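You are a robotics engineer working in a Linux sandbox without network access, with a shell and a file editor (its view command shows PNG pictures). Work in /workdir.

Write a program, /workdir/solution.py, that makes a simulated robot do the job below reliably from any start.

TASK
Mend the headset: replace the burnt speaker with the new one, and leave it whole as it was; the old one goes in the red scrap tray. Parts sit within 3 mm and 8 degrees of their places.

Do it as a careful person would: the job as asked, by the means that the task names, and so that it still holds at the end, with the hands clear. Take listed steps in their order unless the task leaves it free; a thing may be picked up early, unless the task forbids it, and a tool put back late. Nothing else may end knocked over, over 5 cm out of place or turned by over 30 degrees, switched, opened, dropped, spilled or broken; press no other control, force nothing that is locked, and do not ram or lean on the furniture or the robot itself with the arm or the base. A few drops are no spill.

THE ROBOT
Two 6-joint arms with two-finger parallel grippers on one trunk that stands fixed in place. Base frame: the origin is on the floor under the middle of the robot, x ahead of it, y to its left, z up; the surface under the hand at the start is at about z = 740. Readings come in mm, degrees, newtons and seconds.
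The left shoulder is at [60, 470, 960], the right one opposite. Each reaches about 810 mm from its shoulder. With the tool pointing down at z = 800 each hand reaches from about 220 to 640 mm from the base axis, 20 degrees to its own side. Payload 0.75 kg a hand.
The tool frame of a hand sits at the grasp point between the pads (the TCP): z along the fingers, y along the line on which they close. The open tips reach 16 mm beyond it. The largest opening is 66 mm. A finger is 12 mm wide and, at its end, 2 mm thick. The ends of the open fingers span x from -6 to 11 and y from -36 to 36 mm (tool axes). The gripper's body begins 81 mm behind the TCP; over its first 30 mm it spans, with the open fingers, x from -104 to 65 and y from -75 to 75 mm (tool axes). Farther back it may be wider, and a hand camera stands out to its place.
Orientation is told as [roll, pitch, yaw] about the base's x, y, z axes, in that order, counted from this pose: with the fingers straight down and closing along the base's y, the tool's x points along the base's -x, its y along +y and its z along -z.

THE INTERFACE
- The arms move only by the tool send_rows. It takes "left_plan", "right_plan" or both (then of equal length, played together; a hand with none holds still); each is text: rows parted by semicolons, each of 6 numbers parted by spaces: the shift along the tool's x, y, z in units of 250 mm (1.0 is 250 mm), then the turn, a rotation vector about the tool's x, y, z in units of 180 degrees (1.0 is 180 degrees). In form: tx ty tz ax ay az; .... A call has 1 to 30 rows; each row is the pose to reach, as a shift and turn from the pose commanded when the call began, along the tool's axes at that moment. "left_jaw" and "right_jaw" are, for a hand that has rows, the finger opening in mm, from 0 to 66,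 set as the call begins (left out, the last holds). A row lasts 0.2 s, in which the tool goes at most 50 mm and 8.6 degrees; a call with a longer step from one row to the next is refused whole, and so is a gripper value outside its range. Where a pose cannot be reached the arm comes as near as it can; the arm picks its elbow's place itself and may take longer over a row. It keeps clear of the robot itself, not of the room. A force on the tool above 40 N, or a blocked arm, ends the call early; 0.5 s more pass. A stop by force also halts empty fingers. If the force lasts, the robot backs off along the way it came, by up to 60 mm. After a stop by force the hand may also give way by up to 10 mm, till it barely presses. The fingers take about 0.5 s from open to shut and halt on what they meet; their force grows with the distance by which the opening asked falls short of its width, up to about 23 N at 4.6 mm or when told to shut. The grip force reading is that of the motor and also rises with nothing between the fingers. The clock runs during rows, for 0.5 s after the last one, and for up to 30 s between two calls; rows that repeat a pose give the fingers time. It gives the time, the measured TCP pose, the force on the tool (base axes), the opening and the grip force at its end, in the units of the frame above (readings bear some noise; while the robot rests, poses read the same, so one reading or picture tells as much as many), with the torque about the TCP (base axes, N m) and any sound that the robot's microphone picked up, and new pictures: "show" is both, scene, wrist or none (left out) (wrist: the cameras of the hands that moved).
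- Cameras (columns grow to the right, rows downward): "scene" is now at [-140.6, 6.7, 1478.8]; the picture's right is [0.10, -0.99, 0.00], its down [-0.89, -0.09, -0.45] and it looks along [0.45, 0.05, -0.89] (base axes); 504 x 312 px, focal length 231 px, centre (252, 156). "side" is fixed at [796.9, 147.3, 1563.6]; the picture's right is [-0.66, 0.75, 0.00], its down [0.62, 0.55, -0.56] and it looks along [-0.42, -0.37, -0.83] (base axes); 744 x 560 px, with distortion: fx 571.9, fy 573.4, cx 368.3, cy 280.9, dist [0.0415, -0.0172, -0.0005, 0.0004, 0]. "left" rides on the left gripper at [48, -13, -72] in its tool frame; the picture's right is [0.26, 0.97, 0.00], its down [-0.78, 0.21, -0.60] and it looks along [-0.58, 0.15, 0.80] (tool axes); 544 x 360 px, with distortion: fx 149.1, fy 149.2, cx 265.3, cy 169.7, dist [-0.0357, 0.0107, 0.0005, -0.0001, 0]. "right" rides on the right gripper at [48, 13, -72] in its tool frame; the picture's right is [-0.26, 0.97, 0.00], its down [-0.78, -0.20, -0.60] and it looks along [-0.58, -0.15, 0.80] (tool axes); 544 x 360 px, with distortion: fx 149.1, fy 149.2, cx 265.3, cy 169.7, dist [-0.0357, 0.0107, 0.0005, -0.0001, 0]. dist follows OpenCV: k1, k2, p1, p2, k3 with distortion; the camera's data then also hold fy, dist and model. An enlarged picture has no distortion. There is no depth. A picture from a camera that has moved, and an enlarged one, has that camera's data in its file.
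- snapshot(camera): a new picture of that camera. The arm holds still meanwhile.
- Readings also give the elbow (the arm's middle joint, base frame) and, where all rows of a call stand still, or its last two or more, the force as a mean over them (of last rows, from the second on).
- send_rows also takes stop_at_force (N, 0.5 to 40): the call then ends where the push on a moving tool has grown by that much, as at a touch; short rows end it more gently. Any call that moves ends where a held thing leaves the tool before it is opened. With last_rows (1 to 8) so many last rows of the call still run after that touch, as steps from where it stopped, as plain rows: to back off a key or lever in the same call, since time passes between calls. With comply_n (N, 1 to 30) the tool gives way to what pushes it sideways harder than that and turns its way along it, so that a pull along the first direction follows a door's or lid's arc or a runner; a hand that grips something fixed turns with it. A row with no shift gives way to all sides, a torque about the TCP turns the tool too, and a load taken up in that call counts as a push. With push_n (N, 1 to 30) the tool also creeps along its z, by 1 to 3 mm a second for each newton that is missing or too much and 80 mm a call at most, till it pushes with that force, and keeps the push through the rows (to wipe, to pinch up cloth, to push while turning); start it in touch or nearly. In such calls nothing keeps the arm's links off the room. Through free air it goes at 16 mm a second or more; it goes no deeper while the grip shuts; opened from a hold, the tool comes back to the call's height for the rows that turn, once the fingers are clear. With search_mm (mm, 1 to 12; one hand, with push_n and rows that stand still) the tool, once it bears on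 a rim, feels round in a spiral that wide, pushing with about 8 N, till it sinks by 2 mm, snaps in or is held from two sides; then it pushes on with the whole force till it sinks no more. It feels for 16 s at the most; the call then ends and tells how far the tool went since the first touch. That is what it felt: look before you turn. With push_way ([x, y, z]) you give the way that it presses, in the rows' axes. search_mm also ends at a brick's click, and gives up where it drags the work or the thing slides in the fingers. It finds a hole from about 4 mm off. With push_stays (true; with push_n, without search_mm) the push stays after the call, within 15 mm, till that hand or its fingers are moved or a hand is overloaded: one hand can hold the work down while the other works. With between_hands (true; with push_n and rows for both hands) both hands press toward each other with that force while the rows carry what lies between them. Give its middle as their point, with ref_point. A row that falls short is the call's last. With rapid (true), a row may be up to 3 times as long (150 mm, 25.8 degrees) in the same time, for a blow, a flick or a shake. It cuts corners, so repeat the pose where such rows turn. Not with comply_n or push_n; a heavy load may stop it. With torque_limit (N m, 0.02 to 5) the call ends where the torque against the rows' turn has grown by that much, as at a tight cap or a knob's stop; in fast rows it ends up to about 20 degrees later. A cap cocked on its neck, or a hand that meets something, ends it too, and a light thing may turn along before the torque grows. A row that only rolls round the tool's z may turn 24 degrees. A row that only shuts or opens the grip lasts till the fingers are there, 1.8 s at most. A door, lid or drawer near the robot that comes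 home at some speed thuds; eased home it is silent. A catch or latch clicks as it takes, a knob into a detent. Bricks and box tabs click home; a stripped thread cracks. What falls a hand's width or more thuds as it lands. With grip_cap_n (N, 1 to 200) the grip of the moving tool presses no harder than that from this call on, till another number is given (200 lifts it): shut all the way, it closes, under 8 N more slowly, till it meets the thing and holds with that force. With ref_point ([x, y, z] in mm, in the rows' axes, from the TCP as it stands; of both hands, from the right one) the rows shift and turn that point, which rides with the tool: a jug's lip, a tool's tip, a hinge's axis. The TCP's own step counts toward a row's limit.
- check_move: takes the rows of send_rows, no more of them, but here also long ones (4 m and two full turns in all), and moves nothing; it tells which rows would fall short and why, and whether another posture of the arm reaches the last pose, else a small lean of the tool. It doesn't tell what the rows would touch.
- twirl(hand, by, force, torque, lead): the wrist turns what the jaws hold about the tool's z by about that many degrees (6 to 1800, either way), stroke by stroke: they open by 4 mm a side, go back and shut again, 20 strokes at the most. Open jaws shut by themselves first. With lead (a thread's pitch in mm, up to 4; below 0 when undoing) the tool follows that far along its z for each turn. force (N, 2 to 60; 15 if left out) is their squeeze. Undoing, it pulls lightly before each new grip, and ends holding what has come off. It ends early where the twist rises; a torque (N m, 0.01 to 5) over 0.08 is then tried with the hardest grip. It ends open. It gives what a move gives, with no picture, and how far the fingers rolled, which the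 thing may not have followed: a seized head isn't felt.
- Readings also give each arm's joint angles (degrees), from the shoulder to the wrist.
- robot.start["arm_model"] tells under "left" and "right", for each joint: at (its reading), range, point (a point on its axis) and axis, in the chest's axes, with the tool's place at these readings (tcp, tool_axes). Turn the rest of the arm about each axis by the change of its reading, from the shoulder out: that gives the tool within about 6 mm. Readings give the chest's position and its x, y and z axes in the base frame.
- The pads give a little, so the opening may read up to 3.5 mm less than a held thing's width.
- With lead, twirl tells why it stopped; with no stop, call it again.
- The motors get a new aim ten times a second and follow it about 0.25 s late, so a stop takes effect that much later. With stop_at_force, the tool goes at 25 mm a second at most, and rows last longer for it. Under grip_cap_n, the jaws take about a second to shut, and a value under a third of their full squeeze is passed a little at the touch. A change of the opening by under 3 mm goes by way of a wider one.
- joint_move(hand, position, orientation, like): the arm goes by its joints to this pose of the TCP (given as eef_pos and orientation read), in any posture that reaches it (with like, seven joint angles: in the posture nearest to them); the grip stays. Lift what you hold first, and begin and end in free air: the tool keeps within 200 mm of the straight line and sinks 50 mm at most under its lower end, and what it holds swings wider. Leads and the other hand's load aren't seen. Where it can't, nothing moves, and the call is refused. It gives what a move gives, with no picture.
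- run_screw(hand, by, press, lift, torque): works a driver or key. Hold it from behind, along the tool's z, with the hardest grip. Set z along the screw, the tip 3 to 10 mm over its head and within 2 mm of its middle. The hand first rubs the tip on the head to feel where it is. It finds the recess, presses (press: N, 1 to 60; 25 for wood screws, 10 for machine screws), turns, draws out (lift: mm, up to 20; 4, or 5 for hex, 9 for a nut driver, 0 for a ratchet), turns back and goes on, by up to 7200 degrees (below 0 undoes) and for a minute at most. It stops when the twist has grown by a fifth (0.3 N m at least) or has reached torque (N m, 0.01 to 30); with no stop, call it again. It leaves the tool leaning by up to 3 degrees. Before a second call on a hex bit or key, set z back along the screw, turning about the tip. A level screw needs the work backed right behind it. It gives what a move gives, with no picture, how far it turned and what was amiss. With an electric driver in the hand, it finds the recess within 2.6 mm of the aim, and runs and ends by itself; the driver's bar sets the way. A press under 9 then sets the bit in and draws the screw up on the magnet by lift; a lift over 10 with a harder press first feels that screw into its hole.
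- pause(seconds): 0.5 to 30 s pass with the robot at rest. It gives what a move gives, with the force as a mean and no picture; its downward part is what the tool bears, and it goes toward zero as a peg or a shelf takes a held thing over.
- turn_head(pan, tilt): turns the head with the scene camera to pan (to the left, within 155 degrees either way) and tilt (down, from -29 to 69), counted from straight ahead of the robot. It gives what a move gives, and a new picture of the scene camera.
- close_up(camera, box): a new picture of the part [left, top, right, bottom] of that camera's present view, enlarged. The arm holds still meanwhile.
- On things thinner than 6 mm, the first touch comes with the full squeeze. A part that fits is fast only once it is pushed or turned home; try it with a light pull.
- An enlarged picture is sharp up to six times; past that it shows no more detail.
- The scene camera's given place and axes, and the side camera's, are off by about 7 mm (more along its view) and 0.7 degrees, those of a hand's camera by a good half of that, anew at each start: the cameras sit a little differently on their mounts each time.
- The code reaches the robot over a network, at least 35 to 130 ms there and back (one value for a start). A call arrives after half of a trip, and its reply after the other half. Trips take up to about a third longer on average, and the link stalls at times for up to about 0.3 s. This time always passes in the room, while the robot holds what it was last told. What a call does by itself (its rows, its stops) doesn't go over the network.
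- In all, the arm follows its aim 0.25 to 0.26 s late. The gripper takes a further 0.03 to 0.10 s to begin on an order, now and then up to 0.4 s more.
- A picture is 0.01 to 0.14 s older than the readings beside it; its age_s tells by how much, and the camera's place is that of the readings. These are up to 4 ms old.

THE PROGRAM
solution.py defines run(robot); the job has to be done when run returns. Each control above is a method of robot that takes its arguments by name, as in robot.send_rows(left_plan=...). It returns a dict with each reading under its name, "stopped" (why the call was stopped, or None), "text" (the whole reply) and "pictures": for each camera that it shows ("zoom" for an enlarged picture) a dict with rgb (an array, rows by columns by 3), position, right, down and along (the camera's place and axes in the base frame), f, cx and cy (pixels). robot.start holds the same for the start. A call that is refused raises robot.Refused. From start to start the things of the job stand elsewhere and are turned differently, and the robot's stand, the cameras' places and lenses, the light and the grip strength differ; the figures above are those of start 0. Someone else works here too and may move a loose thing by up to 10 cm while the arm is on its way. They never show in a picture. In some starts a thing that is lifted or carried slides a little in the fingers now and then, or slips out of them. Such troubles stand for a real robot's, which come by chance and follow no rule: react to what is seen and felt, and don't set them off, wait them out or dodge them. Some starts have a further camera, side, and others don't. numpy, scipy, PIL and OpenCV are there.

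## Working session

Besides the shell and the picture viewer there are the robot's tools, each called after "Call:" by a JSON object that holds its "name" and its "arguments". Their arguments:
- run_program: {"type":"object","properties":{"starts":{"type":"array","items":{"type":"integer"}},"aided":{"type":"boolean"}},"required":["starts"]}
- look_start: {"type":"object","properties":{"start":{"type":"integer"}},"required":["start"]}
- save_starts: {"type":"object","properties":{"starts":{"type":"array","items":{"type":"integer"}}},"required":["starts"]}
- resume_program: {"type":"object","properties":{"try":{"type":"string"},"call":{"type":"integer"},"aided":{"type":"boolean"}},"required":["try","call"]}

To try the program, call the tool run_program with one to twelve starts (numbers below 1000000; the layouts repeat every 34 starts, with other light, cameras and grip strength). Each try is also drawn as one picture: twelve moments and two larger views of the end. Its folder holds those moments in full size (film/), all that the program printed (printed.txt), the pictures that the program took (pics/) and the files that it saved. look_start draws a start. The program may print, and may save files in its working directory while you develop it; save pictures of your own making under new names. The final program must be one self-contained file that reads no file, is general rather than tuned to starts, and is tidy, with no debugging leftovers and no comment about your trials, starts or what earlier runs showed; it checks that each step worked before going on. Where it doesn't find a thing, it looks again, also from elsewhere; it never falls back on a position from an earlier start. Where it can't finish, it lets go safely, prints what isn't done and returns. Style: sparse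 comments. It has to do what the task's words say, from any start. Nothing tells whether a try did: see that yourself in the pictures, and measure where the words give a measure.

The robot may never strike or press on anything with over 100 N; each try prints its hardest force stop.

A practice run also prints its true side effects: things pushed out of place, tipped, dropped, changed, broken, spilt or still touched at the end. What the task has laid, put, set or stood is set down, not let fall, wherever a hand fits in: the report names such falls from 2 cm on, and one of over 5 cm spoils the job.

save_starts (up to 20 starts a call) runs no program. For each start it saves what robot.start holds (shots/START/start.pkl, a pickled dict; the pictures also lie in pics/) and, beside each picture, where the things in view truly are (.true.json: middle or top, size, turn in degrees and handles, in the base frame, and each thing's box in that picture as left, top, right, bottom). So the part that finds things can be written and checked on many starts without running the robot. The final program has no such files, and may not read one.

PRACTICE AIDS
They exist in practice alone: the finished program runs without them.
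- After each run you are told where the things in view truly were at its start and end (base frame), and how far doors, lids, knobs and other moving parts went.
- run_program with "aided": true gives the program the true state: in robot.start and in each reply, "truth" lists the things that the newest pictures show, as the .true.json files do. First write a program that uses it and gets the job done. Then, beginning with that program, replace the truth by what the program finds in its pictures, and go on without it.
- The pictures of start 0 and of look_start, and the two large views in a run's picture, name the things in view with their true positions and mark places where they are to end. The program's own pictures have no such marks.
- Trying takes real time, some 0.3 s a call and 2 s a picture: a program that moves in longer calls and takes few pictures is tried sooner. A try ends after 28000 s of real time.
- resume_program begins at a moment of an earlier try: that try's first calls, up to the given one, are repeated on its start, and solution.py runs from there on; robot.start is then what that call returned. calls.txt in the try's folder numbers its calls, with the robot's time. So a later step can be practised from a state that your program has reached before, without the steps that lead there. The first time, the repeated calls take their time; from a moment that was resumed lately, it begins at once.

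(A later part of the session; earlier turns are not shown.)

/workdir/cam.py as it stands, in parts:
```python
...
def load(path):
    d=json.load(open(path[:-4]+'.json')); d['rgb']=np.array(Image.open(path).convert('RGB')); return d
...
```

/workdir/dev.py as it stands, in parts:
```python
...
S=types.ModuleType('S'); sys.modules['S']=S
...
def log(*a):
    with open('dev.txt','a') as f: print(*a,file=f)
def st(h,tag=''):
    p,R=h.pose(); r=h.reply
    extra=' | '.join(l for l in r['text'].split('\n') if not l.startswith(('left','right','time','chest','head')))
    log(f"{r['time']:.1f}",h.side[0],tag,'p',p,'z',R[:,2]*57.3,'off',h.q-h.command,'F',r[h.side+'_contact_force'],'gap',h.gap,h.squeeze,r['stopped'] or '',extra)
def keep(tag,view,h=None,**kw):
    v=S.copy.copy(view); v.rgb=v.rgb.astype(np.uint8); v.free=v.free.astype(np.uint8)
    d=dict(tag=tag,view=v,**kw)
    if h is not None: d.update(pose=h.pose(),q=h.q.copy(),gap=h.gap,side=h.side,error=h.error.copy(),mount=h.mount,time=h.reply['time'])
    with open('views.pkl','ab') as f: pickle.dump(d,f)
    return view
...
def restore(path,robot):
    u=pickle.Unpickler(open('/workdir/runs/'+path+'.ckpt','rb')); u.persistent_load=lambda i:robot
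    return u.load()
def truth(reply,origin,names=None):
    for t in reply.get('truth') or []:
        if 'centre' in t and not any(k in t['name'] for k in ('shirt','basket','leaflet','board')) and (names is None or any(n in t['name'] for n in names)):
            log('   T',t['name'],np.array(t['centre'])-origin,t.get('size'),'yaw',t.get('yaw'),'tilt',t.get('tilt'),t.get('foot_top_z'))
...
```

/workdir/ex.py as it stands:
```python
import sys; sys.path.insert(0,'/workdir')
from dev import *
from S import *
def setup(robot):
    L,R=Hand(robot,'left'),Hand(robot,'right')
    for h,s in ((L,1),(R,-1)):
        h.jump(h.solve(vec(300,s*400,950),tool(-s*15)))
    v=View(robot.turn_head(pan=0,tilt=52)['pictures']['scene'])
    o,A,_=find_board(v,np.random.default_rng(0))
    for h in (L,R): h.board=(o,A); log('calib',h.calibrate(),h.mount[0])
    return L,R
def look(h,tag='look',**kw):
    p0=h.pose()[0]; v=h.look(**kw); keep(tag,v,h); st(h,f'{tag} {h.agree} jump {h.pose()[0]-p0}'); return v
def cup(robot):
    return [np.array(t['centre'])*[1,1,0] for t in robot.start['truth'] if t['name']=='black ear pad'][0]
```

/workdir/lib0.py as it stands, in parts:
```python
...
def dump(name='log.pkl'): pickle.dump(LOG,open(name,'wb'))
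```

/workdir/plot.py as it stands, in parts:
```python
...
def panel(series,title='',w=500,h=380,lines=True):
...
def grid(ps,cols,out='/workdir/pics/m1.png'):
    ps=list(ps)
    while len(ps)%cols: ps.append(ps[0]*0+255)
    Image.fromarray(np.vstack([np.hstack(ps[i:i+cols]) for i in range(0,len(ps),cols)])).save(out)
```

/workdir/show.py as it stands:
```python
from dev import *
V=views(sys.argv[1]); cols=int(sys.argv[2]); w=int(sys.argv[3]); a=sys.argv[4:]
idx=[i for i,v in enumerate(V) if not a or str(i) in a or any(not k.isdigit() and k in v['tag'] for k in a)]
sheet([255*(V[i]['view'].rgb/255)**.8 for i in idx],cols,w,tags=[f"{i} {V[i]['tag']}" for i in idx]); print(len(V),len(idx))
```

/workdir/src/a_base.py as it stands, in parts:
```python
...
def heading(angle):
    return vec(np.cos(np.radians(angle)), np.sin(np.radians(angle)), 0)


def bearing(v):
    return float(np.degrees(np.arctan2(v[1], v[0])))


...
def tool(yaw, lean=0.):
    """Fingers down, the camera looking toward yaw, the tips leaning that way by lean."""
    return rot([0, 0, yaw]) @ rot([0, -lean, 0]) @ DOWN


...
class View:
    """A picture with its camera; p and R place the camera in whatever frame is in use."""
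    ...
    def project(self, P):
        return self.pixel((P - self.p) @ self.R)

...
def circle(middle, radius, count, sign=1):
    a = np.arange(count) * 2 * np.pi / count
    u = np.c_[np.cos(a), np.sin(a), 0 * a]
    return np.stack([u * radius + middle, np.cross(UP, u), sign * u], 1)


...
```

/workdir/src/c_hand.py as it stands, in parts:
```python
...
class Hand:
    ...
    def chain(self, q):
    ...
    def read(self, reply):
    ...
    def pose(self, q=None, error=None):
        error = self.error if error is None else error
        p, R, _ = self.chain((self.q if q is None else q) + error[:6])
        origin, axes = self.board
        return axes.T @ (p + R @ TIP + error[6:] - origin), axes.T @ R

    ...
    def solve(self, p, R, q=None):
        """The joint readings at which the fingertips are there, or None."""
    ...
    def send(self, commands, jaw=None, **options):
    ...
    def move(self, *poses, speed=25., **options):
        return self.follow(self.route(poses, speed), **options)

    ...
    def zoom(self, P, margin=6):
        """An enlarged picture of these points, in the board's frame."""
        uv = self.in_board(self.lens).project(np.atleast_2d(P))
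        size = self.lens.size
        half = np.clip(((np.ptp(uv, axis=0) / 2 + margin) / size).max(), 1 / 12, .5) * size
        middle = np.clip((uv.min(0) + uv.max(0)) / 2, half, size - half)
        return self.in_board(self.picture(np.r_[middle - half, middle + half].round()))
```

```bash
cd /workdir; sed -i 's/self.agree = agree, expected/self.agree = agree, int(expected)/' src/c_hand.py; cut -c1-230 runs/016_start2/dev.txt; python3 show.py runs/016_start2 3 500 pin popped loose
```

```text
103.8 l look (180, np.int64(208)) jump [-0.06 -0.2  -0.51] p [ -3.07  -0.74 783.98] z [ -0.24   0.17 -57.3 ] off [ 0.2   0.53  0.26  0.05  0.17 -0.24] F [1.4, -0.8, 1.0] gap 0.0 23.8  
105.6 l press p [ -2.32  -0.97 782.11] z [ -0.02  -0.08 -57.3 ] off [ 0.37  0.11  0.73  0.17  0.11 -0.2 ] F [-0.5, -1.6, 11.2] gap 0.0 23.3  
107.2 l press p [ -2.3   -1.12 782.15] z [  0.01  -0.11 -57.3 ] off [ 0.38 -0.14  0.78  0.16  0.37 -0.14] F [-4.7, 5.9, 7.0] gap 0.0 23.3  
109.1 l press p [ -1.04  -2.25 782.15] z [  0.29  -0.34 -57.3 ] off [ 0.37 -0.36  0.4   0.1   0.59  0.07] F [-9.0, 8.8, 12.1] gap 0.0 23.1  
109.1 l look (177, np.int64(206)) jump [-0.2   0.04  0.17] p [ -1.24  -2.22 782.32] z [  0.26  -0.32 -57.3 ] off [ 0.37 -0.36  0.4   0.1   0.59  0.07] F [-9.0, 8.8, 12.1] gap 0.0 23.1  
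111.2 l  p [ -1.83   1.36 793.71] z [ -0.2    0.57 -57.3 ] off [ 0.27  2.42  0.82 -0.1  -0.2   0.45] F [0.5, -0.3, -2.1] gap 0.0 23.8  
   T blue speaker plate [  0.   0. 775.] [78.0, 78.0, 12.0] yaw -90.0 tilt 1 [768.0, 782.0]
   T white pin [ 23. -23. 771.] [9.0, 9.0, 19.0] yaw -90.0 tilt 1 [761.0, 780.0]
   T white pin [ 23.  24. 772.] [9.0, 9.0, 19.0] yaw -90.0 tilt 1 [762.0, 781.0]
   T white pin [-23.  24. 772.] [9.0, 9.0, 19.0] yaw -90.0 tilt 1 [762.0, 781.0]
   T white pin [-24. -23. 771.] [9.0, 9.0, 19.0] yaw -90.0 tilt 1 [762.0, 781.0]
112.6 l look (141, np.int64(202)) jump [ 0.02 -0.29 -0.02] p [-23.04  24.98 787.92] z [ -0.19   0.41 -57.3 ] off [-0.28  2.49 -0.33 -0.04  0.65 -0.06] F [3.8, -5.4, -0.7] gap 20.0 0.0  
114.7 l look (141, np.int64(205)) jump [0.16 0.13 0.11] p [-23.96  24.14 786.09] z [  0.14  -0.05 -57.3 ] off [ 0.19  0.46  0.59 -0.13 -0.15 -0.06] F [-1.4, 2.9, 0.1] gap 20.0 0.0  
117.1 l look (134, np.int64(188)) jump [-0.17  0.1  -0.17] p [-24.6   25.71 773.27] z [ -0.29   0.3  -57.3 ] off [ 0.08  0.31 -0.09 -0.06  0.86 -0.23] F [-6.2, 7.7, 7.8] gap 20.2 1.1  
119.5 l gripped (151, np.int64(196)) jump [ 0.16 -0.03  0.03] p [-25.09  24.23 773.24] z [ -0.31   0.05 -57.3 ] off [ 0.15  0.37 -0.2   0.15  0.78 -0.13] F [-5.1, 5.8, 7.5] gap 7.9 21.1  
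CHECKPOINT a 119.5
120.5 l pull p [-24.95  24.17 773.25] z [ -0.31   0.05 -57.3 ] off [ 0.14  0.79 -0.52  0.17  0.87 -0.15] F [-1.7, 1.6, 9.8] gap 7.9 21.1  
121.3 l pull p [-25.03  24.18 773.15] z [ -0.24  -0.02 -57.3 ] off [ 0.13  1.1  -0.58  0.2   0.72 -0.17] F [-0.6, -0.4, 7.7] gap 7.9 21.3  
122.0 l pull p [-25.15  24.22 773.28] z [ -0.2   -0.08 -57.3 ] off [ 0.13  1.39 -0.66  0.22  0.64 -0.18] F [2.3, -4.4, 4.1] gap 7.9 21.5  
122.8 l pull p [-25.23  24.21 773.21] z [ -0.1   -0.17 -57.3 ] off [ 0.14  1.67 -0.67  0.23  0.44 -0.19] F [4.1, -6.0, 2.2] gap 7.9 21.4  
123.5 l pull p [-25.28  24.28 773.29] z [ -0.1   -0.18 -57.3 ] off [ 0.13  2.02 -0.85  0.26  0.46 -0.21] F [2.1, -4.0, -1.4] gap 7.9 20.8  
124.3 l pull p [-25.41  24.36 773.35] z [  0.03  -0.34 -57.3 ] off [ 0.13  2.19 -0.69  0.28  0.11 -0.42] F [4.9, -7.5, -2.2] gap 7.9 21.3  
125.0 l pull p [-25.64  24.46 773.36] z [  0.13  -0.44 -57.3 ] off [ 0.13  2.41 -0.6   0.29 -0.13 -0.07] F [6.6, -9.0, -3.4] gap 7.8 21.0  
125.9 l pull p [-26.66  25.86 773.72] z [  0.1   -0.26 -57.3 ] off [ 0.15  2.51 -0.34  0.21 -0.14 -0.1 ] F [5.6, -8.2, -4.4] gap 7.8 21.0  
126.7 l pull p [-26.41  26.16 776.08] z [  0.3   -0.36 -57.3 ] off [ 0.14  2.48 -0.25  0.14 -0.2  -0.1 ] F [4.2, -6.9, -3.1] gap 7.8 21.6  
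127.4 l pull p [-26.33  26.34 777.4 ] z [  0.32  -0.37 -57.3 ] off [ 0.12  2.69 -0.43  0.16 -0.05 -0.12] F [5.4, -7.3, -4.6] gap 7.8 20.9  
128.2 l pull p [-26.5   26.46 778.86] z [  0.44  -0.52 -57.3 ] off [ 0.12  2.73 -0.27  0.18 -0.24 -0.24] F [7.1, -9.6, -5.8] gap 7.8 20.8  
128.9 l pull p [-26.37  26.54 779.11] z [  0.44  -0.54 -57.3 ] off [ 0.09  3.06 -0.47  0.21 -0.19 -0.32] F [5.1, -6.7, -5.5] gap 7.8 21.1  
129.7 l pull p [-26.48  26.57 780.27] z [  0.43  -0.55 -57.3 ] off [ 0.08  3.3  -0.65  0.26 -0.05 -0.39] F [5.8, -8.5, -8.2] gap 7.8 20.5  
130.4 l pull p [-26.3   26.56 781.04] z [  0.45  -0.57 -57.3 ] off [ 0.06  3.59 -0.85  0.28  0.02 -0.31] F [7.1, -10.3, -8.4] gap 7.8 21.4  
131.2 l pull p [-26.53  26.7  782.16] z [  0.59  -0.6  -57.29] off [ 0.09  3.71 -0.79  0.21 -0.05 -0.33] F [8.1, -12.3, -9.8] gap 7.8 20.9  
   T blue speaker plate [  0.   1. 782.] [78.0, 78.0, 12.0] yaw -90.0 tilt 3 [773.0, 791.0]
   T white pin [ 23. -23. 777.] [9.0, 9.0, 19.0] yaw -91.0 tilt 3 [767.0, 786.0]
   T white pin [-23.  25. 781.] [9.0, 9.0, 19.0] yaw -88.0 tilt 7 [770.0, 791.0]
   T white pin [-23. -22. 778.] [9.0, 9.0, 19.0] yaw -91.0 tilt 3 [768.0, 788.0]
133.0 l open p [-25.67  26.87 791.81] z [  1.2   -0.95 -57.28] off [ 0.11  2.4  -0.24 -0.08  0.05 -0.02] F [3.5, -4.5, -1.2] gap 19.9 0.1  
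   T blue speaker plate [  0.   1. 776.] [78.0, 78.0, 12.0] yaw -90.0 tilt 1 [769.0, 783.0]
   T white pin [ 23. -23. 772.] [9.0, 9.0, 19.0] yaw -90.0 tilt 1 [762.0, 781.0]
   T white pin [-23.  25. 773.] [9.0, 9.0, 19.0] yaw -88.0 tilt 1 [764.0, 783.0]
   T white pin [-23. -22. 772.] [9.0, 9.0, 19.0] yaw -90.0 tilt 1 [762.0, 781.0]
134.3 l look (141, np.int64(208)) jump [-0.09 -0.07  0.03] p [-23.93  27.26 792.48] z [ -0.32   0.33 -57.3 ] off [-0.07  0.4   0.97 -0.03 -0.11 -0.3 ] F [-3.0, 4.4, -0.1] gap 19.9 0.1  
   T blue speaker plate [  0.   1. 775.] [78.0, 78.0, 12.0] yaw -90.0 tilt 1 [769.0, 782.0]
   T white pin [ 23. -23. 771.] [9.0, 9.0, 19.0] yaw -90.0 tilt 1 [762.0, 781.0]
   T white pin [-23.  25. 773.] [9.0, 9.0, 19.0] yaw -88.0 tilt 1 [763.0, 782.0]
   T white pin [-23. -22. 771.] [9.0, 9.0, 19.0] yaw -90.0 tilt 1 [762.0, 781.0]
CHECKPOINT b 134.3
13 6
```

View /workdir/pics/m1.png

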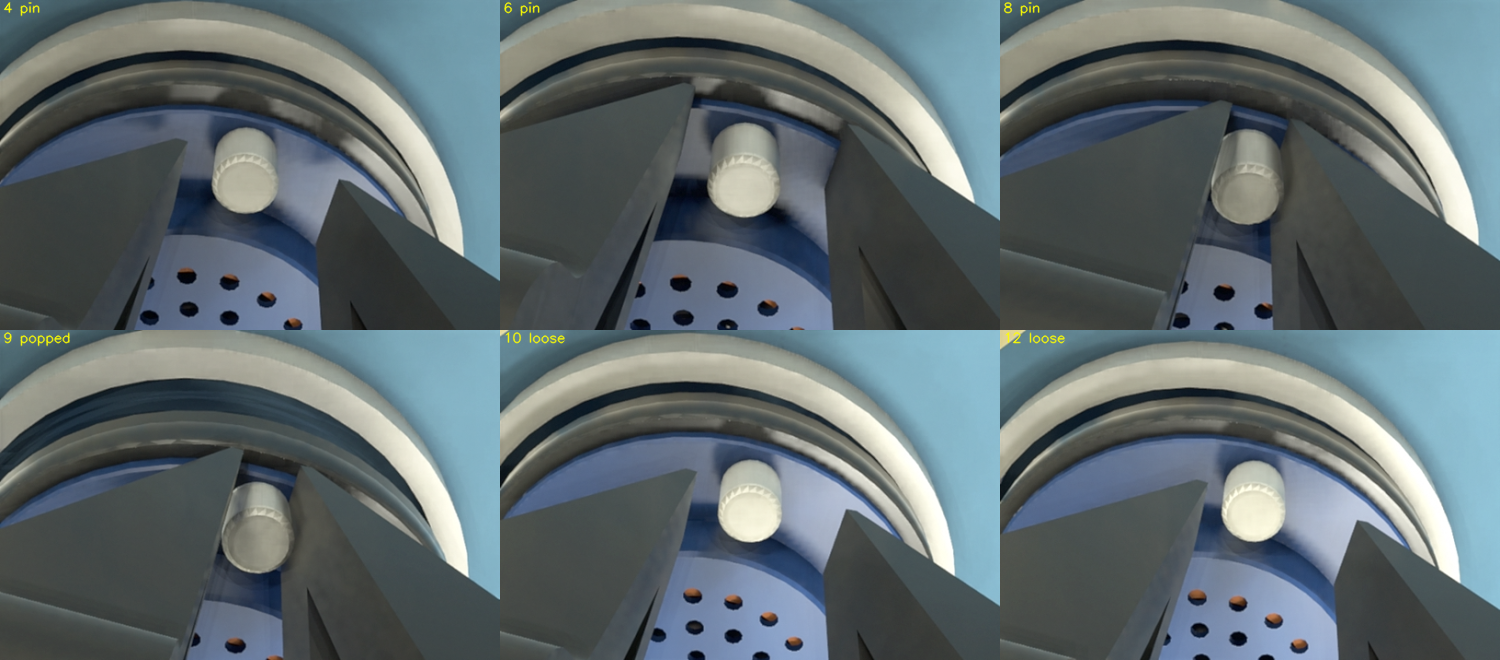

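```bash
cd /workdir; for d in runs/00[2-7]*; do echo $d $(ls $d/pics | grep png | tr '\n' ' '); done; ls pics
```

```text
runs/002_start1 000_left.png 000_right.png 000_scene.png 000_side.png
runs/004_start1 000_left.png 000_right.png 000_scene.png 000_side.png 001_scene.png 003_scene.png 004_zoom.png 005_side.png 006_zoom.png 007_zoom.png 008_zoom.png
runs/005_start1 000_left.png 000_right.png 000_scene.png 000_side.png 001_scene.png 004_scene.png 005_zoom.png 006_zoom.png 007_zoom.png 008_zoom.png 009_zoom.png 010_zoom.png 011_zoom.png 012_zoom.png 013_zoom.png 014_zoom.png 016_right.png 017_zoom.png 018_zoom.png 019_zoom.png
runs/006_start2 000_left.png 000_right.png 000_scene.png 000_side.png 003_left.png 005_left.png 007_left.png 010_left.png 012_left.png 014_left.png 017_left.png 019_left.png 021_left.png 058_left.png 059_zoom.png
runs/007_start2 000_left.png 000_right.png 000_scene.png 000_side.png 004_left.png 005_zoom.png 008_left.png 009_zoom.png 011_left.png 012_zoom.png 014_left.png 015_zoom.png 018_left.png 019_zoom.png 022_left.png 023_zoom.png 025_left.png 026_zoom.png 029_left.png 030_zoom.png 032_left.png 033_zoom.png 035_left.png 036_zoom.png 038_left.png 039_zoom.png 042_left.png 043_zoom.png 046_right.png
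m1.png
m2.png
m3.png
o.png
```

```bash
cd /workdir; cat mont.py; cd runs/005_start1/pics; python3 /workdir/mont.py /workdir/pics/m1.png 3 540 004_scene.png 005_zoom.png 006_zoom.png 007_zoom.png 008_zoom.png 009_zoom.png 010_zoom.png 011_zoom.png 012_zoom.png 013_zoom.png 014_zoom.png 017_zoom.png
```

```text
import sys
from PIL import Image, ImageDraw
out=sys.argv[1]; cols=int(sys.argv[2]); w=int(sys.argv[3]); fs=sys.argv[4:]
ims=[Image.open(f).convert('RGB') for f in fs]
ims=[i.resize((w,int(i.height*w/i.width)),Image.LANCZOS) for i in ims]
h=max(i.height for i in ims); rows=(len(ims)+cols-1)//cols
M=Image.new('RGB',(w*cols,h*rows))
for k,i in enumerate(ims):
    ImageDraw.Draw(i).text((3,3),'/'.join(fs[k].split('/')[-3:]).replace('pics/',''),fill=(255,255,0))
    M.paste(i,(w*(k%cols),h*(k//cols)))
M.save(out)
```

View /workdir/pics/m1.png

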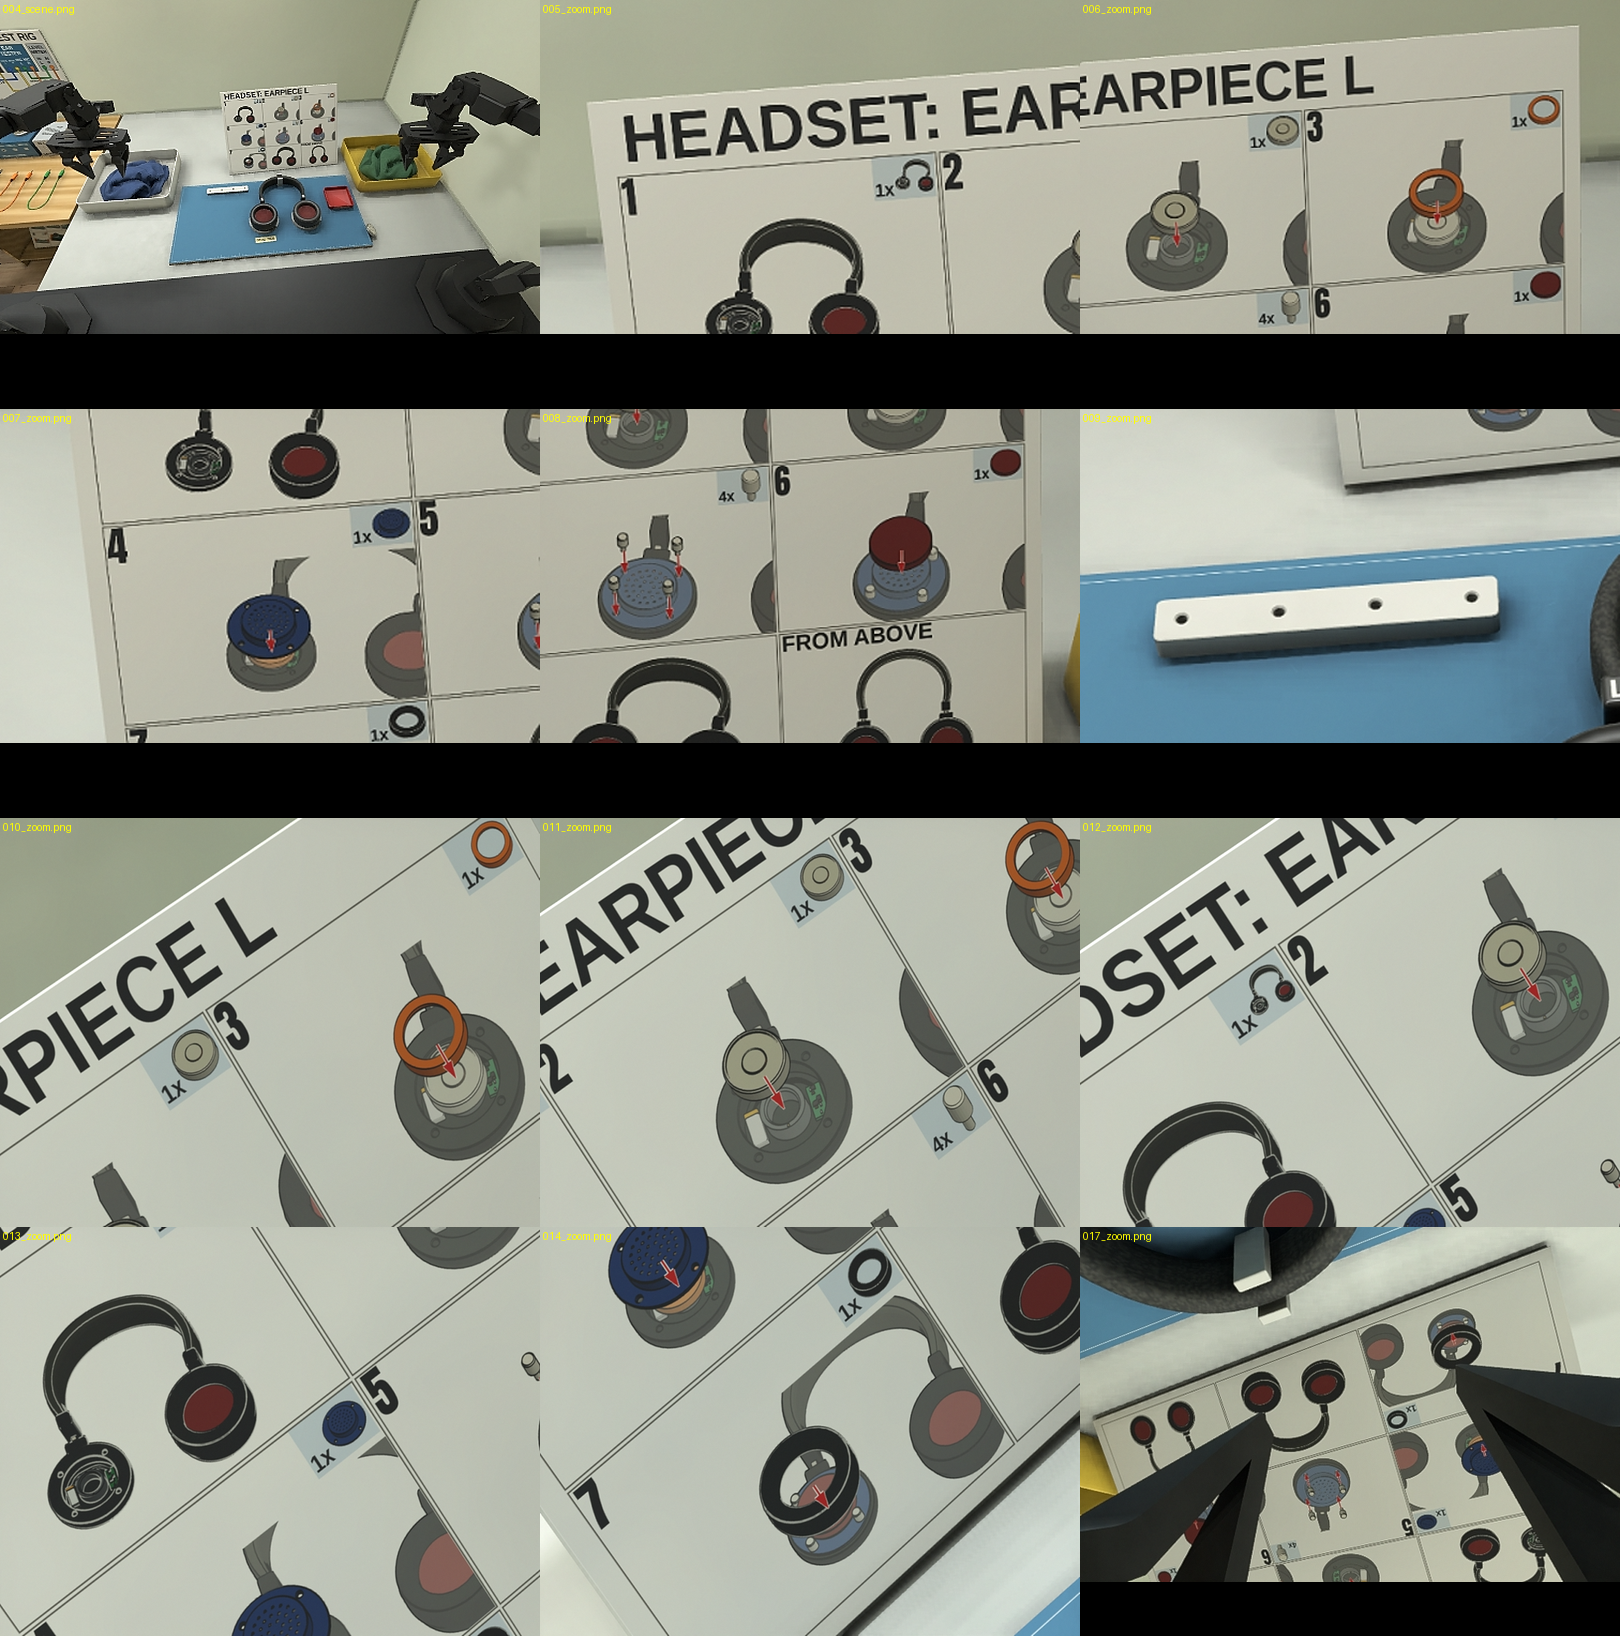

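```bash
cd /workdir; grep -h "T " runs/009_start2/dev.txt | tail -12; python3 - <<'E'
import json
for t in json.load(open('/workdir/shots/2/pics/000_scene.true.json')) if True else []:
    print(t) if isinstance(t,dict) and 'head' in t.get('name','') else None
E
cat > solution.py <<'E'
import sys; sys.path.insert(0,'/workdir')
from ex import *
def run(robot):
    L,R,C=restore('010_start2/b',robot); h=L
    truth(robot.snapshot(camera='left'),C,['headset','plate','pin','speaker','gasket'])
    h.move((vec(0,40,830),tool(-50)),(vec(-10,75,800),tool(-80,35))); look(h)
    keep('side',h.zoom(circle(UP*760,52,12)[:,0]),h)
    keep('side',h.zoom(vec(0,45,760)),h)
    h.move((vec(0,40,850),tool(-50,10)),(vec(110,10,830),tool(-50,35))); look(h)
    keep('side',h.zoom(circle(vec(165,-69,770),40,12)[:,0]),h)
    keep('side',h.zoom(circle(vec(50,0,770),30,12)[:,0]),h)
    for cam in ('side','scene'):
        v=View(robot.snapshot(camera=cam)['pictures'][cam])
        for P in (vec(0,0,760),vec(165,-69,770)):
            u=v.project(C+P); s=v.size/12
            keep('side',View(robot.close_up(camera=cam,box=[int(a) for a in np.r_[u-s,u+s]])['pictures']['zoom']))
E
```

```text
   T red dust screen [  0.   0. 777.] [55.0, 55.0, 7.0] yaw -90.0 tilt 1 [773.0, 781.0]
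   T black ear pad [  0.   0. 780.] [88.0, 88.0, 26.0] yaw -90.0 tilt 0 [767.0, 793.0]
   T black headset [ 59. -69. 772.] [222.0, 207.0, 42.0] yaw -90.0 tilt 0 [751.0, 793.0]
   T red scrap tray [-111. -252.  760.] [85.0, 85.0, 18.0] yaw -158.0 tilt 0 [751.0, 769.0]
CHECKPOINT a 38.3
   T black ear pad [  0.   0. 782.] [88.0, 88.0, 26.0] yaw -90.0 tilt 0 [769.0, 795.0]
   T black ear pad [  3.   1. 787.] [88.0, 88.0, 26.0] yaw -89.0 tilt 0 [774.0, 800.0]
   T black ear pad [  3.   0. 794.] [88.0, 88.0, 26.0] yaw -89.0 tilt 1 [780.0, 808.0]
   T black ear pad [  2.   1. 795.] [88.0, 88.0, 26.0] yaw -89.0 tilt 0 [782.0, 808.0]
   T black ear pad [  2.   1. 806.] [88.0, 88.0, 26.0] yaw -89.0 tilt 0 [793.0, 819.0]
   T black ear pad [  2.   1. 823.] [88.0, 88.0, 26.0] yaw -89.0 tilt 0 [809.0, 836.0]
CHECKPOINT b 50.0
```

Call:
{"name": "resume_program", "arguments": {"try": "runs/010_start2", "call": 105, "aided": true}}

```text
start 2: the program ran to its end; ended at 108 s after 15 calls; force stops 0; side effects: none; picture: runs/017_start2/film.png
truly, at the start (base frame, mm): new speaker middle [324.0, -85.0, 758.0], turned -99.0 degrees; red dust screen middle [423.0, 20.0, 777.0], turned -90.0 degrees; black ear pad middle [423.0, 20.0, 780.0], turned -90.0 degrees; scrap top [312.0, -232.0, 755.0], turned -158.0 degrees; red scrap tray middle [312.0, -232.0, 760.0], turned -158.0 degrees; black headset middle [482.0, -49.0, 772.0], turned -90.0 degrees; blue project board middle [452.0, 2.0, 765.0], turned -90.0 degrees
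truly, at the end (base frame, mm): new speaker middle [324.0, -85.0, 758.0], turned -99.0 degrees; orange gasket middle [423.0, 21.0, 776.0], turned -90.0 degrees; blue speaker plate middle [423.0, 21.0, 775.0], turned -90.0 degrees; white pin middle [446.0, -3.0, 771.0], turned -90.0 degrees; white pin middle [446.0, 44.0, 772.0], turned -90.0 degrees; white pin middle [400.0, 44.0, 772.0], turned -90.0 degrees; white pin middle [400.0, -3.0, 771.0], turned -90.0 degrees; red dust screen middle [366.0, 206.0, 755.0], turned -91.0 degrees; black ear pad middle [463.0, 209.0, 764.0], turned -89.0 degrees; burnt speaker middle [423.0, 21.0, 770.0], turned -90.0 degrees; scrap top [312.0, -232.0, 755.0], turned -158.0 degrees; blue project board middle [452.0, 2.0, 765.0], turned -90.0 degrees; black headset middle [482.0, -49.0, 773.0], turned -90.0 degrees; headset leaflet middle [782.0, -58.0, 873.0], turned -85.0 degrees; red scrap tray middle [312.0, -232.0, 760.0], turned -158.0 degrees; green t-shirt middle [619.0, -472.0, 773.0]
```

```bash
cd /workdir; cut -c1-200 runs/017_start2/dev.txt; python3 show.py runs/017_start2 3 540 side
```

```text
   T new speaker [ -99. -105.  758.] [40.0, 40.0, 14.0] yaw -99.0 tilt 0 [751.0, 765.0]
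   T orange gasket [  0.   1. 776.] [46.0, 46.0, 7.0] yaw -90.0 tilt 1 [772.0, 780.0]
   T blue speaker plate [  0.   1. 775.] [78.0, 78.0, 12.0] yaw -90.0 tilt 1 [768.0, 782.0]
   T white pin [ 23. -23. 771.] [9.0, 9.0, 19.0] yaw -90.0 tilt 1 [761.0, 781.0]
   T white pin [ 23.  24. 772.] [9.0, 9.0, 19.0] yaw -90.0 tilt 1 [762.0, 781.0]
   T white pin [-23.  24. 772.] [9.0, 9.0, 19.0] yaw -90.0 tilt 1 [762.0, 781.0]
   T white pin [-23. -23. 771.] [9.0, 9.0, 19.0] yaw -90.0 tilt 1 [762.0, 781.0]
   T burnt speaker [  0.   1. 770.] [40.0, 40.0, 14.0] yaw -90.0 tilt 1 [763.0, 778.0]
   T black headset [ 59. -69. 773.] [222.0, 207.0, 42.0] yaw -90.0 tilt 1 [750.0, 796.0]
103.4 l look (131, 222) jump [0.5  0.29 0.62] p [ -9.85  74.42 801.62] z [  6.03 -32.22 -47.  ] off [ 0.11  2.01 -0.49 -1.    0.48  0.92] F [3.8, -2.3, -1.9] gap 65.9 0.1  
107.3 l look (106, 130) jump [ 0.11  0.52 -0.74] p [106.92  11.41 830.25] z [ 20.96 -25.12 -47.04] off [ 0.08  0.07  1.36  0.02  0.22 -0.26] F [-3.1, 3.1, 0.4] gap 65.9 0.1  
10 8
```

View /workdir/pics/m1.png

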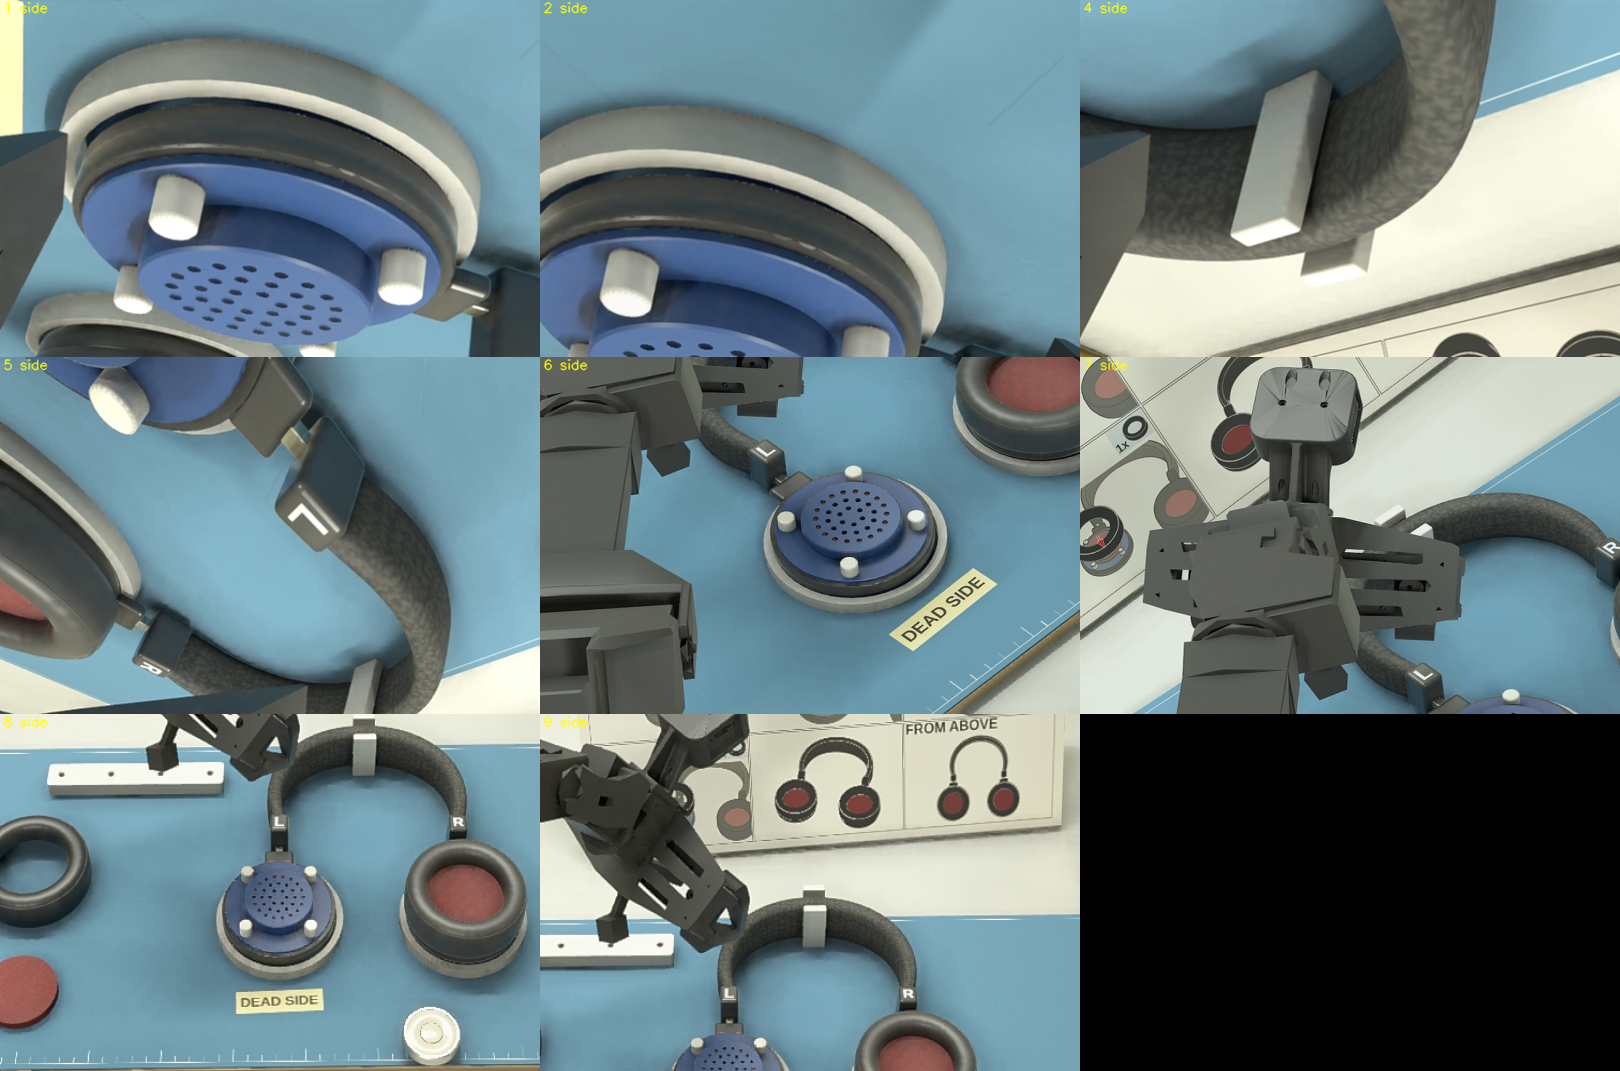

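```bash
cd /workdir; grep -n " 119\.[5-9]\| 120\." runs/016_start2/calls.txt; python3 - <<'E'
import re
s=open('/workdir/dev.py').read()
s=s.replace("""'F',r[h.side+'_contact_force'],'gap'""","""'F',r[h.side+'_contact_force'],'M',r[h.side+'_moment'],'gap'""")
open('/workdir/dev.py','w').write(s)
E
cat > solution.py <<'E'
import sys; sys.path.insert(0,'/workdir')
from ex import *
def run(robot):
    L,R,C=restore('016_start2/a',robot); h=L
    def tr(n=['pin','plate']):
        for t in robot.snapshot(camera='left')['truth']:
            if 'plate' in t['name'] or 'pin' in t['name'] and t['centre'][0]<410 and t['centre'][1]>30: log('    ',t['name'],np.array(t['centre'])-C,t['tilt'],t['yaw'])
    for k in range(8):
        p,Rr=h.pose(h.command); h.send([h.solve(p+UP*(i+1)*1,Rr,h.command) for i in range(6)],comply_n=1); st(h,'pull'); tr()
        if h.pose()[0][2]>790: break
    log(h.reply['text'])
    keep('popped',h.zoom(heading(135)*32.5+UP*775),h)
E
```

```text
124:124 119.5 s send_rows
125:125 119.6 s snapshot
126:126 119.8 s close_up
127:127 120.5 s send_rows
```

Call:
{"name": "resume_program", "arguments": {"try": "runs/016_start2", "call": 126, "aided": true}}

```text
start 2: the program ran to its end; ended at 134 s after 17 calls; force stops 0; side effects: hp pin3 is still touched; picture: runs/018_start2/film.png
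truly, at the start (base frame, mm): new speaker middle [324.0, -85.0, 758.0], turned -99.0 degrees; red dust screen middle [423.0, 20.0, 777.0], turned -90.0 degrees; black ear pad middle [423.0, 20.0, 780.0], turned -90.0 degrees; scrap top [312.0, -232.0, 755.0], turned -158.0 degrees; red scrap tray middle [312.0, -232.0, 760.0], turned -158.0 degrees; black headset middle [482.0, -49.0, 772.0], turned -90.0 degrees; blue project board middle [452.0, 2.0, 765.0], turned -90.0 degrees
truly, at the end (base frame, mm): new speaker middle [323.0, -83.0, 758.0], turned -99.0 degrees; orange gasket middle [422.0, 22.0, 785.0], turned -91.0 degrees; blue speaker plate middle [422.0, 23.0, 784.0], turned -91.0 degrees; white pin middle [445.0, -1.0, 778.0], turned -91.0 degrees; white pin middle [398.0, 47.0, 785.0], turned -88.0 degrees; white pin middle [399.0, -1.0, 780.0], turned -91.0 degrees; red dust screen middle [365.0, 208.0, 755.0], turned -91.0 degrees; black ear pad middle [462.0, 210.0, 764.0], turned -89.0 degrees; burnt speaker middle [422.0, 23.0, 779.0], turned -91.0 degrees; scrap top [311.0, -230.0, 755.0], turned -158.0 degrees; blue project board middle [451.0, 4.0, 765.0], turned -90.0 degrees; black headset middle [481.0, -47.0, 777.0], turned -91.0 degrees; red scrap tray middle [311.0, -230.0, 760.0], turned -158.0 degrees; green t-shirt middle [619.0, -472.0, 773.0]; headset leaflet middle [782.0, -58.0, 873.0], turned -85.0 degrees; yellow basket middle [632.0, -466.0, 770.0], turned -90.0 degrees
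```

```bash
cd /workdir; cut -c1-250 runs/018_start2/dev.txt
```

```text
121.3 l pull p [-24.72  23.81 773.08] z [  0.17  -0.35 -57.3 ] off [ 0.2   0.54  0.74  0.02 -0.95 -0.02] F [1.5, -3.4, 5.4] M [0.13, 0.08, 0.02] gap 7.9 22.0  
     blue speaker plate [  0.   0. 775.] 1 -90.0
     white pin [-23.  24. 772.] 2 -88.0
123.1 l pull p [-24.81  23.82 773.33] z [  0.17  -0.36 -57.3 ] off [ 0.2   1.03  0.97  0.02 -1.67 -0.02] F [4.0, -5.4, -0.2] M [-0.07, -0.07, 0.02] gap 7.9 21.5  
     blue speaker plate [  0.   0. 775.] 1 -90.0
     white pin [-23.  24. 772.] 2 -88.0
125.0 l pull p [-25.78  24.95 773.72] z [ -0.08  -0.06 -57.3 ] off [ 0.21  1.5   1.19  0.03 -1.98 -0.03] F [4.1, -6.0, -5.0] M [-0.2, -0.13, 0.01] gap 7.8 21.9  
     blue speaker plate [  0.   0. 775.] 1 -90.0
     white pin [-24.  24. 772.] 3 -88.0
126.8 l pull p [-25.38  26.39 776.68] z [ -0.2    0.27 -57.3 ] off [ 0.12  1.81  1.21 -0.08 -1.98 -0.01] F [4.7, -5.8, -3.2] M [-0.18, -0.12, 0.05] gap 7.8 21.6  
     blue speaker plate [  0.   1. 778.] 2 -90.0
     white pin [-23.  25. 775.] 5 -88.0
128.6 l pull p [-26.36  26.26 782.1 ] z [ -0.53   0.67 -57.29] off [ 0.21  2.14  0.7  -0.07 -1.27  0.16] F [3.5, -5.1, -7.3] M [-0.14, -0.15, 0.0] gap 7.8 22.1  
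     blue speaker plate [  0.   1. 781.] 3 -90.0
     white pin [-24.  25. 780.] 6 -88.0
130.4 l pull p [-26.83  26.99 784.08] z [ -0.78   0.96 -57.29] off [ 0.19  2.56  0.71 -0.05 -1.32  0.08] F [4.1, -5.2, -9.6] M [-0.19, -0.15, 0.0] gap 7.8 22.0  
     blue speaker plate [  0.   1. 782.] 3 -91.0
     white pin [-24.  25. 782.] 9 -88.0
132.2 l pull p [-27.44  28.02 785.69] z [ -1.07   1.28 -57.28] off [ 0.16  2.97  0.81 -0.02 -1.4   0.06] F [5.0, -5.4, -11.2] M [-0.12, -0.16, -0.01] gap 7.8 21.9  
     blue speaker plate [ -1.   2. 784.] 4 -91.0
     white pin [-24.  26. 784.] 9 -88.0
134.1 l pull p [-28.11  28.79 787.18] z [ -1.32   1.52 -57.26] off [ 0.15  3.34  1.01  0.02 -1.63 -0.02] F [7.0, -8.7, -11.8] M [-0.16, -0.1, 0.03] gap 7.8 22.1  
     blue speaker plate [ -1.   3. 784.] 4 -91.0
     white pin [-25.  27. 785.] 9 -88.0
time: 134.1
left_eef_pos: [397.8, 44.1, 801.2]
left_orientation: [1.7, 1.2, -46.9]
left_contact_force: [7.0, -8.7, -11.8]
left_moment: [-0.16, -0.1, 0.03]
left_finger_gap: 7.8
left_grasp_force: 22.1
left_joint angles: [52.1, 49.9, 0.0, 61.0, -1.6, 70.5, 5.7]
left_elbow: [224.5, 259.7, 1109.2]
right_eef_pos: [304.6, -398.9, 970.3]
right_orientation: [0.2, -0.9, 14.8]
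right_contact_force: [-0.1, -0.5, -0.6]
right_moment: [-0.02, 0.01, 0.03]
right_finger_gap: 18.4
right_grasp_force: 0.0
right_joint angles: [16.1, -17.5, 0.0, 125.7, 0.2, 70.9, 1.1]
right_elbow: [25.7, -479.7, 1266.2]
left joints allow a turn about the tool's z of: [180.0, -170.0]
chest position: [0.1, -0.1, 960.0]
chest axes: [[1.0, 0.0, -0.0002], [0.0, 1.0, 0.0001], [0.0002, -0.0001, 1.0]]
head pan, tilt: [0.0, 51.9]
```

```bash
cd /workdir
cat > an10.py <<'E'
from dev import *
from plot import *
class Rb: pass
L,R,C=restore('010_start2/b',Rb())
ps=[]
for run in ('012','013'):
    r=pickle.load(open(f'runs/{run}_start2/rec.pkl','rb')); out=[]
    for k,x in enumerate(r):
        p,Rr,J=L.chain(x[3]); u=S.heading(S.bearing(p-L.points[1]))
        n=np.linalg.solve(J,np.r_[u,0,0,0]); off=x[3]-x[2]-S.vec(0,1.22,.23,0,.11,0)
        w=n@off/(n@n); res=w-(x[4]@u)/4.4
        out.append((res,w))
        if run=='012' and k>72: print(x[0],round(res,2),round(w,2),end=' | ')
    out=np.array(out); k=np.arange(len(out))
    ps.append(panel([(k,out[:,0]),(k,out[:,1])],run+' red=aim residual, green=measured weak',900,330))
    ps.append(panel([(out[:70-1 if run=='012' else -1,1],out[1:70,0] if run=='012' else out[1:,0])],'res vs previous measured',450,330,False))
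    ps[-2:]=[np.hstack(ps[-2:])]
grid(ps,1)
E
python3 an10.py
```

```text
pause 0.58 0.13 | ramp2 2.61 2.7 | p1 1.7 2.87 | p3 1.8 2.83 | ramp2 1.52 1.7 | p1 1.81 1.75 | p3 1.8 1.71 | ramp4 0.66 0.91 | p1 0.99 1.05 | p3 0.81 1.08 | ramp4 0.4 -0.73 | p1 0.76 -0.65 | p3 0.79 -0.5 | ramp8 -0.19 1.23 | p1 -0.12 1.23 | p3 0.06 1.19 | ramp8 -0.64 -0.78 | p1 -0.44 -0.64 | p3 -0.58 -0.68 | ramp16 -0.16 0.69 | p1 -0.17 0.65 | p3 -0.23 0.65 | ramp16 0.27 0.74 | p1 0.7 0.66 | p3 0.56 0.61 | ramp30 -0.55 0.91 | p1 -0.5 0.91 | p3 -0.5 0.79 | ramp30 0.35 0.33 | p1 0.1 0.33 | p3 0.06 0.26 | 
```

View /workdir/pics/m1.png

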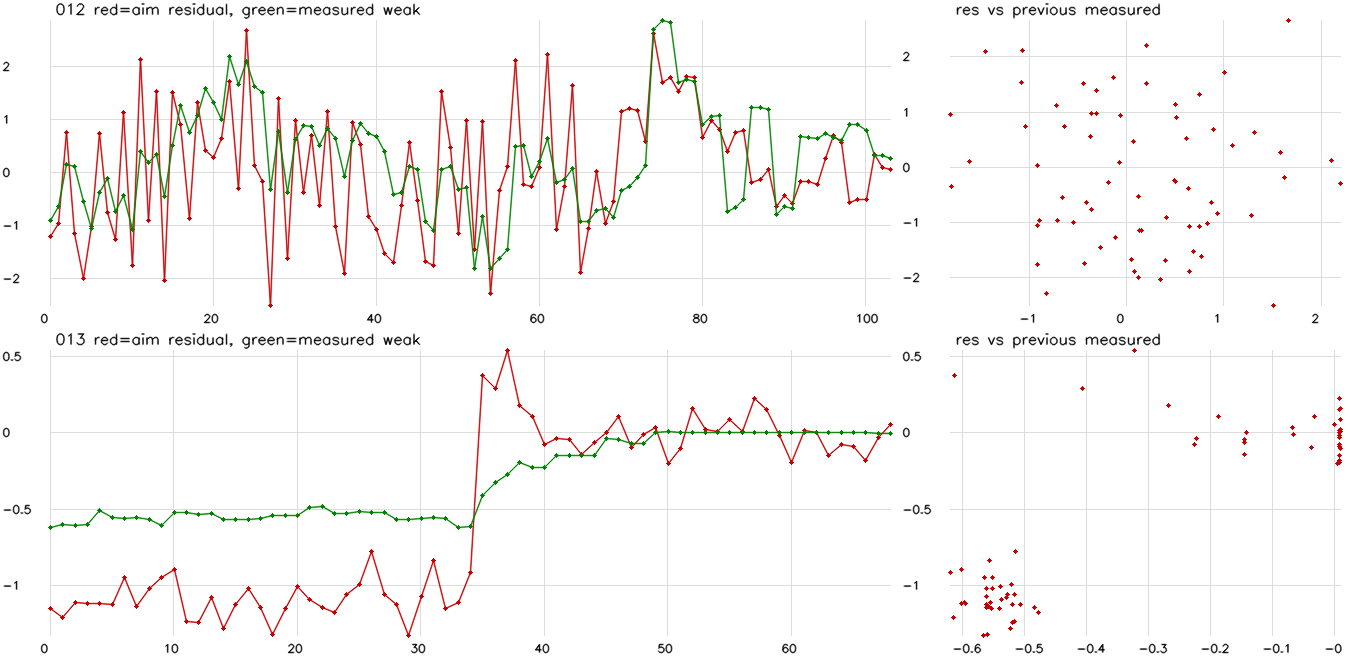

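```bash
cd /workdir; cat > solution.py <<'E'
import sys; sys.path.insert(0,'/workdir')
from ex import *
def run(robot):
    L,R,C=restore('010_start2/b',robot); h=L
    h.move((vec(-20,30,830),tool(-50,5)),(vec(-35,35,815),tool(-50,12))); rec=[]; log(h.q)
    def note(tag): rec.append((tag,h.reply['time'],h.command.copy(),h.q.copy(),np.array(h.reply['left_contact_force']),np.array(h.reply['left_moment'])))
    note('s')
    base=h.command.copy(); step=vec(.04,-.15,-.12,.03,.07,.06)
    for k in list(range(1,16))+list(range(14,-16,-1))+list(range(-14,16)):
        h.send([base+(k+8)*step]); note('stair')
    pickle.dump(rec,open("rec.pkl","wb"))
    for n in (2,8,20):
        for s in (-1,1):
            c=h.command.copy()
            h.send([c+s*30*step*(i+1)/n for i in range(n)]); note('ramp%d'%n)
            h.read(robot.pause(seconds=1)); note('p1')
    pickle.dump(rec,open('rec.pkl','wb'))
E
cat > an8.py <<'E'
import pickle,numpy as np,sys
from plot import *
np.set_printoptions(precision=2,suppress=True,linewidth=200)
r=pickle.load(open(sys.argv[1]+'/rec.pkl','rb'))
s=[x for x in r if x[0] in('s','stair')]
c=np.array([x[2] for x in s]); q=np.array([x[3] for x in s]); print(q[0])
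grid([panel([(c[:,j]-c[0,j],q[:,j]-c[0,j])],'J%d'%[1,2,4,5,6,7][j],420,320) for j in range(6)],3)
for x in r[len(s)-1:]: print(x[0],x[1],x[3]-x[2],x[4])
E
```

```text
(no output)
```

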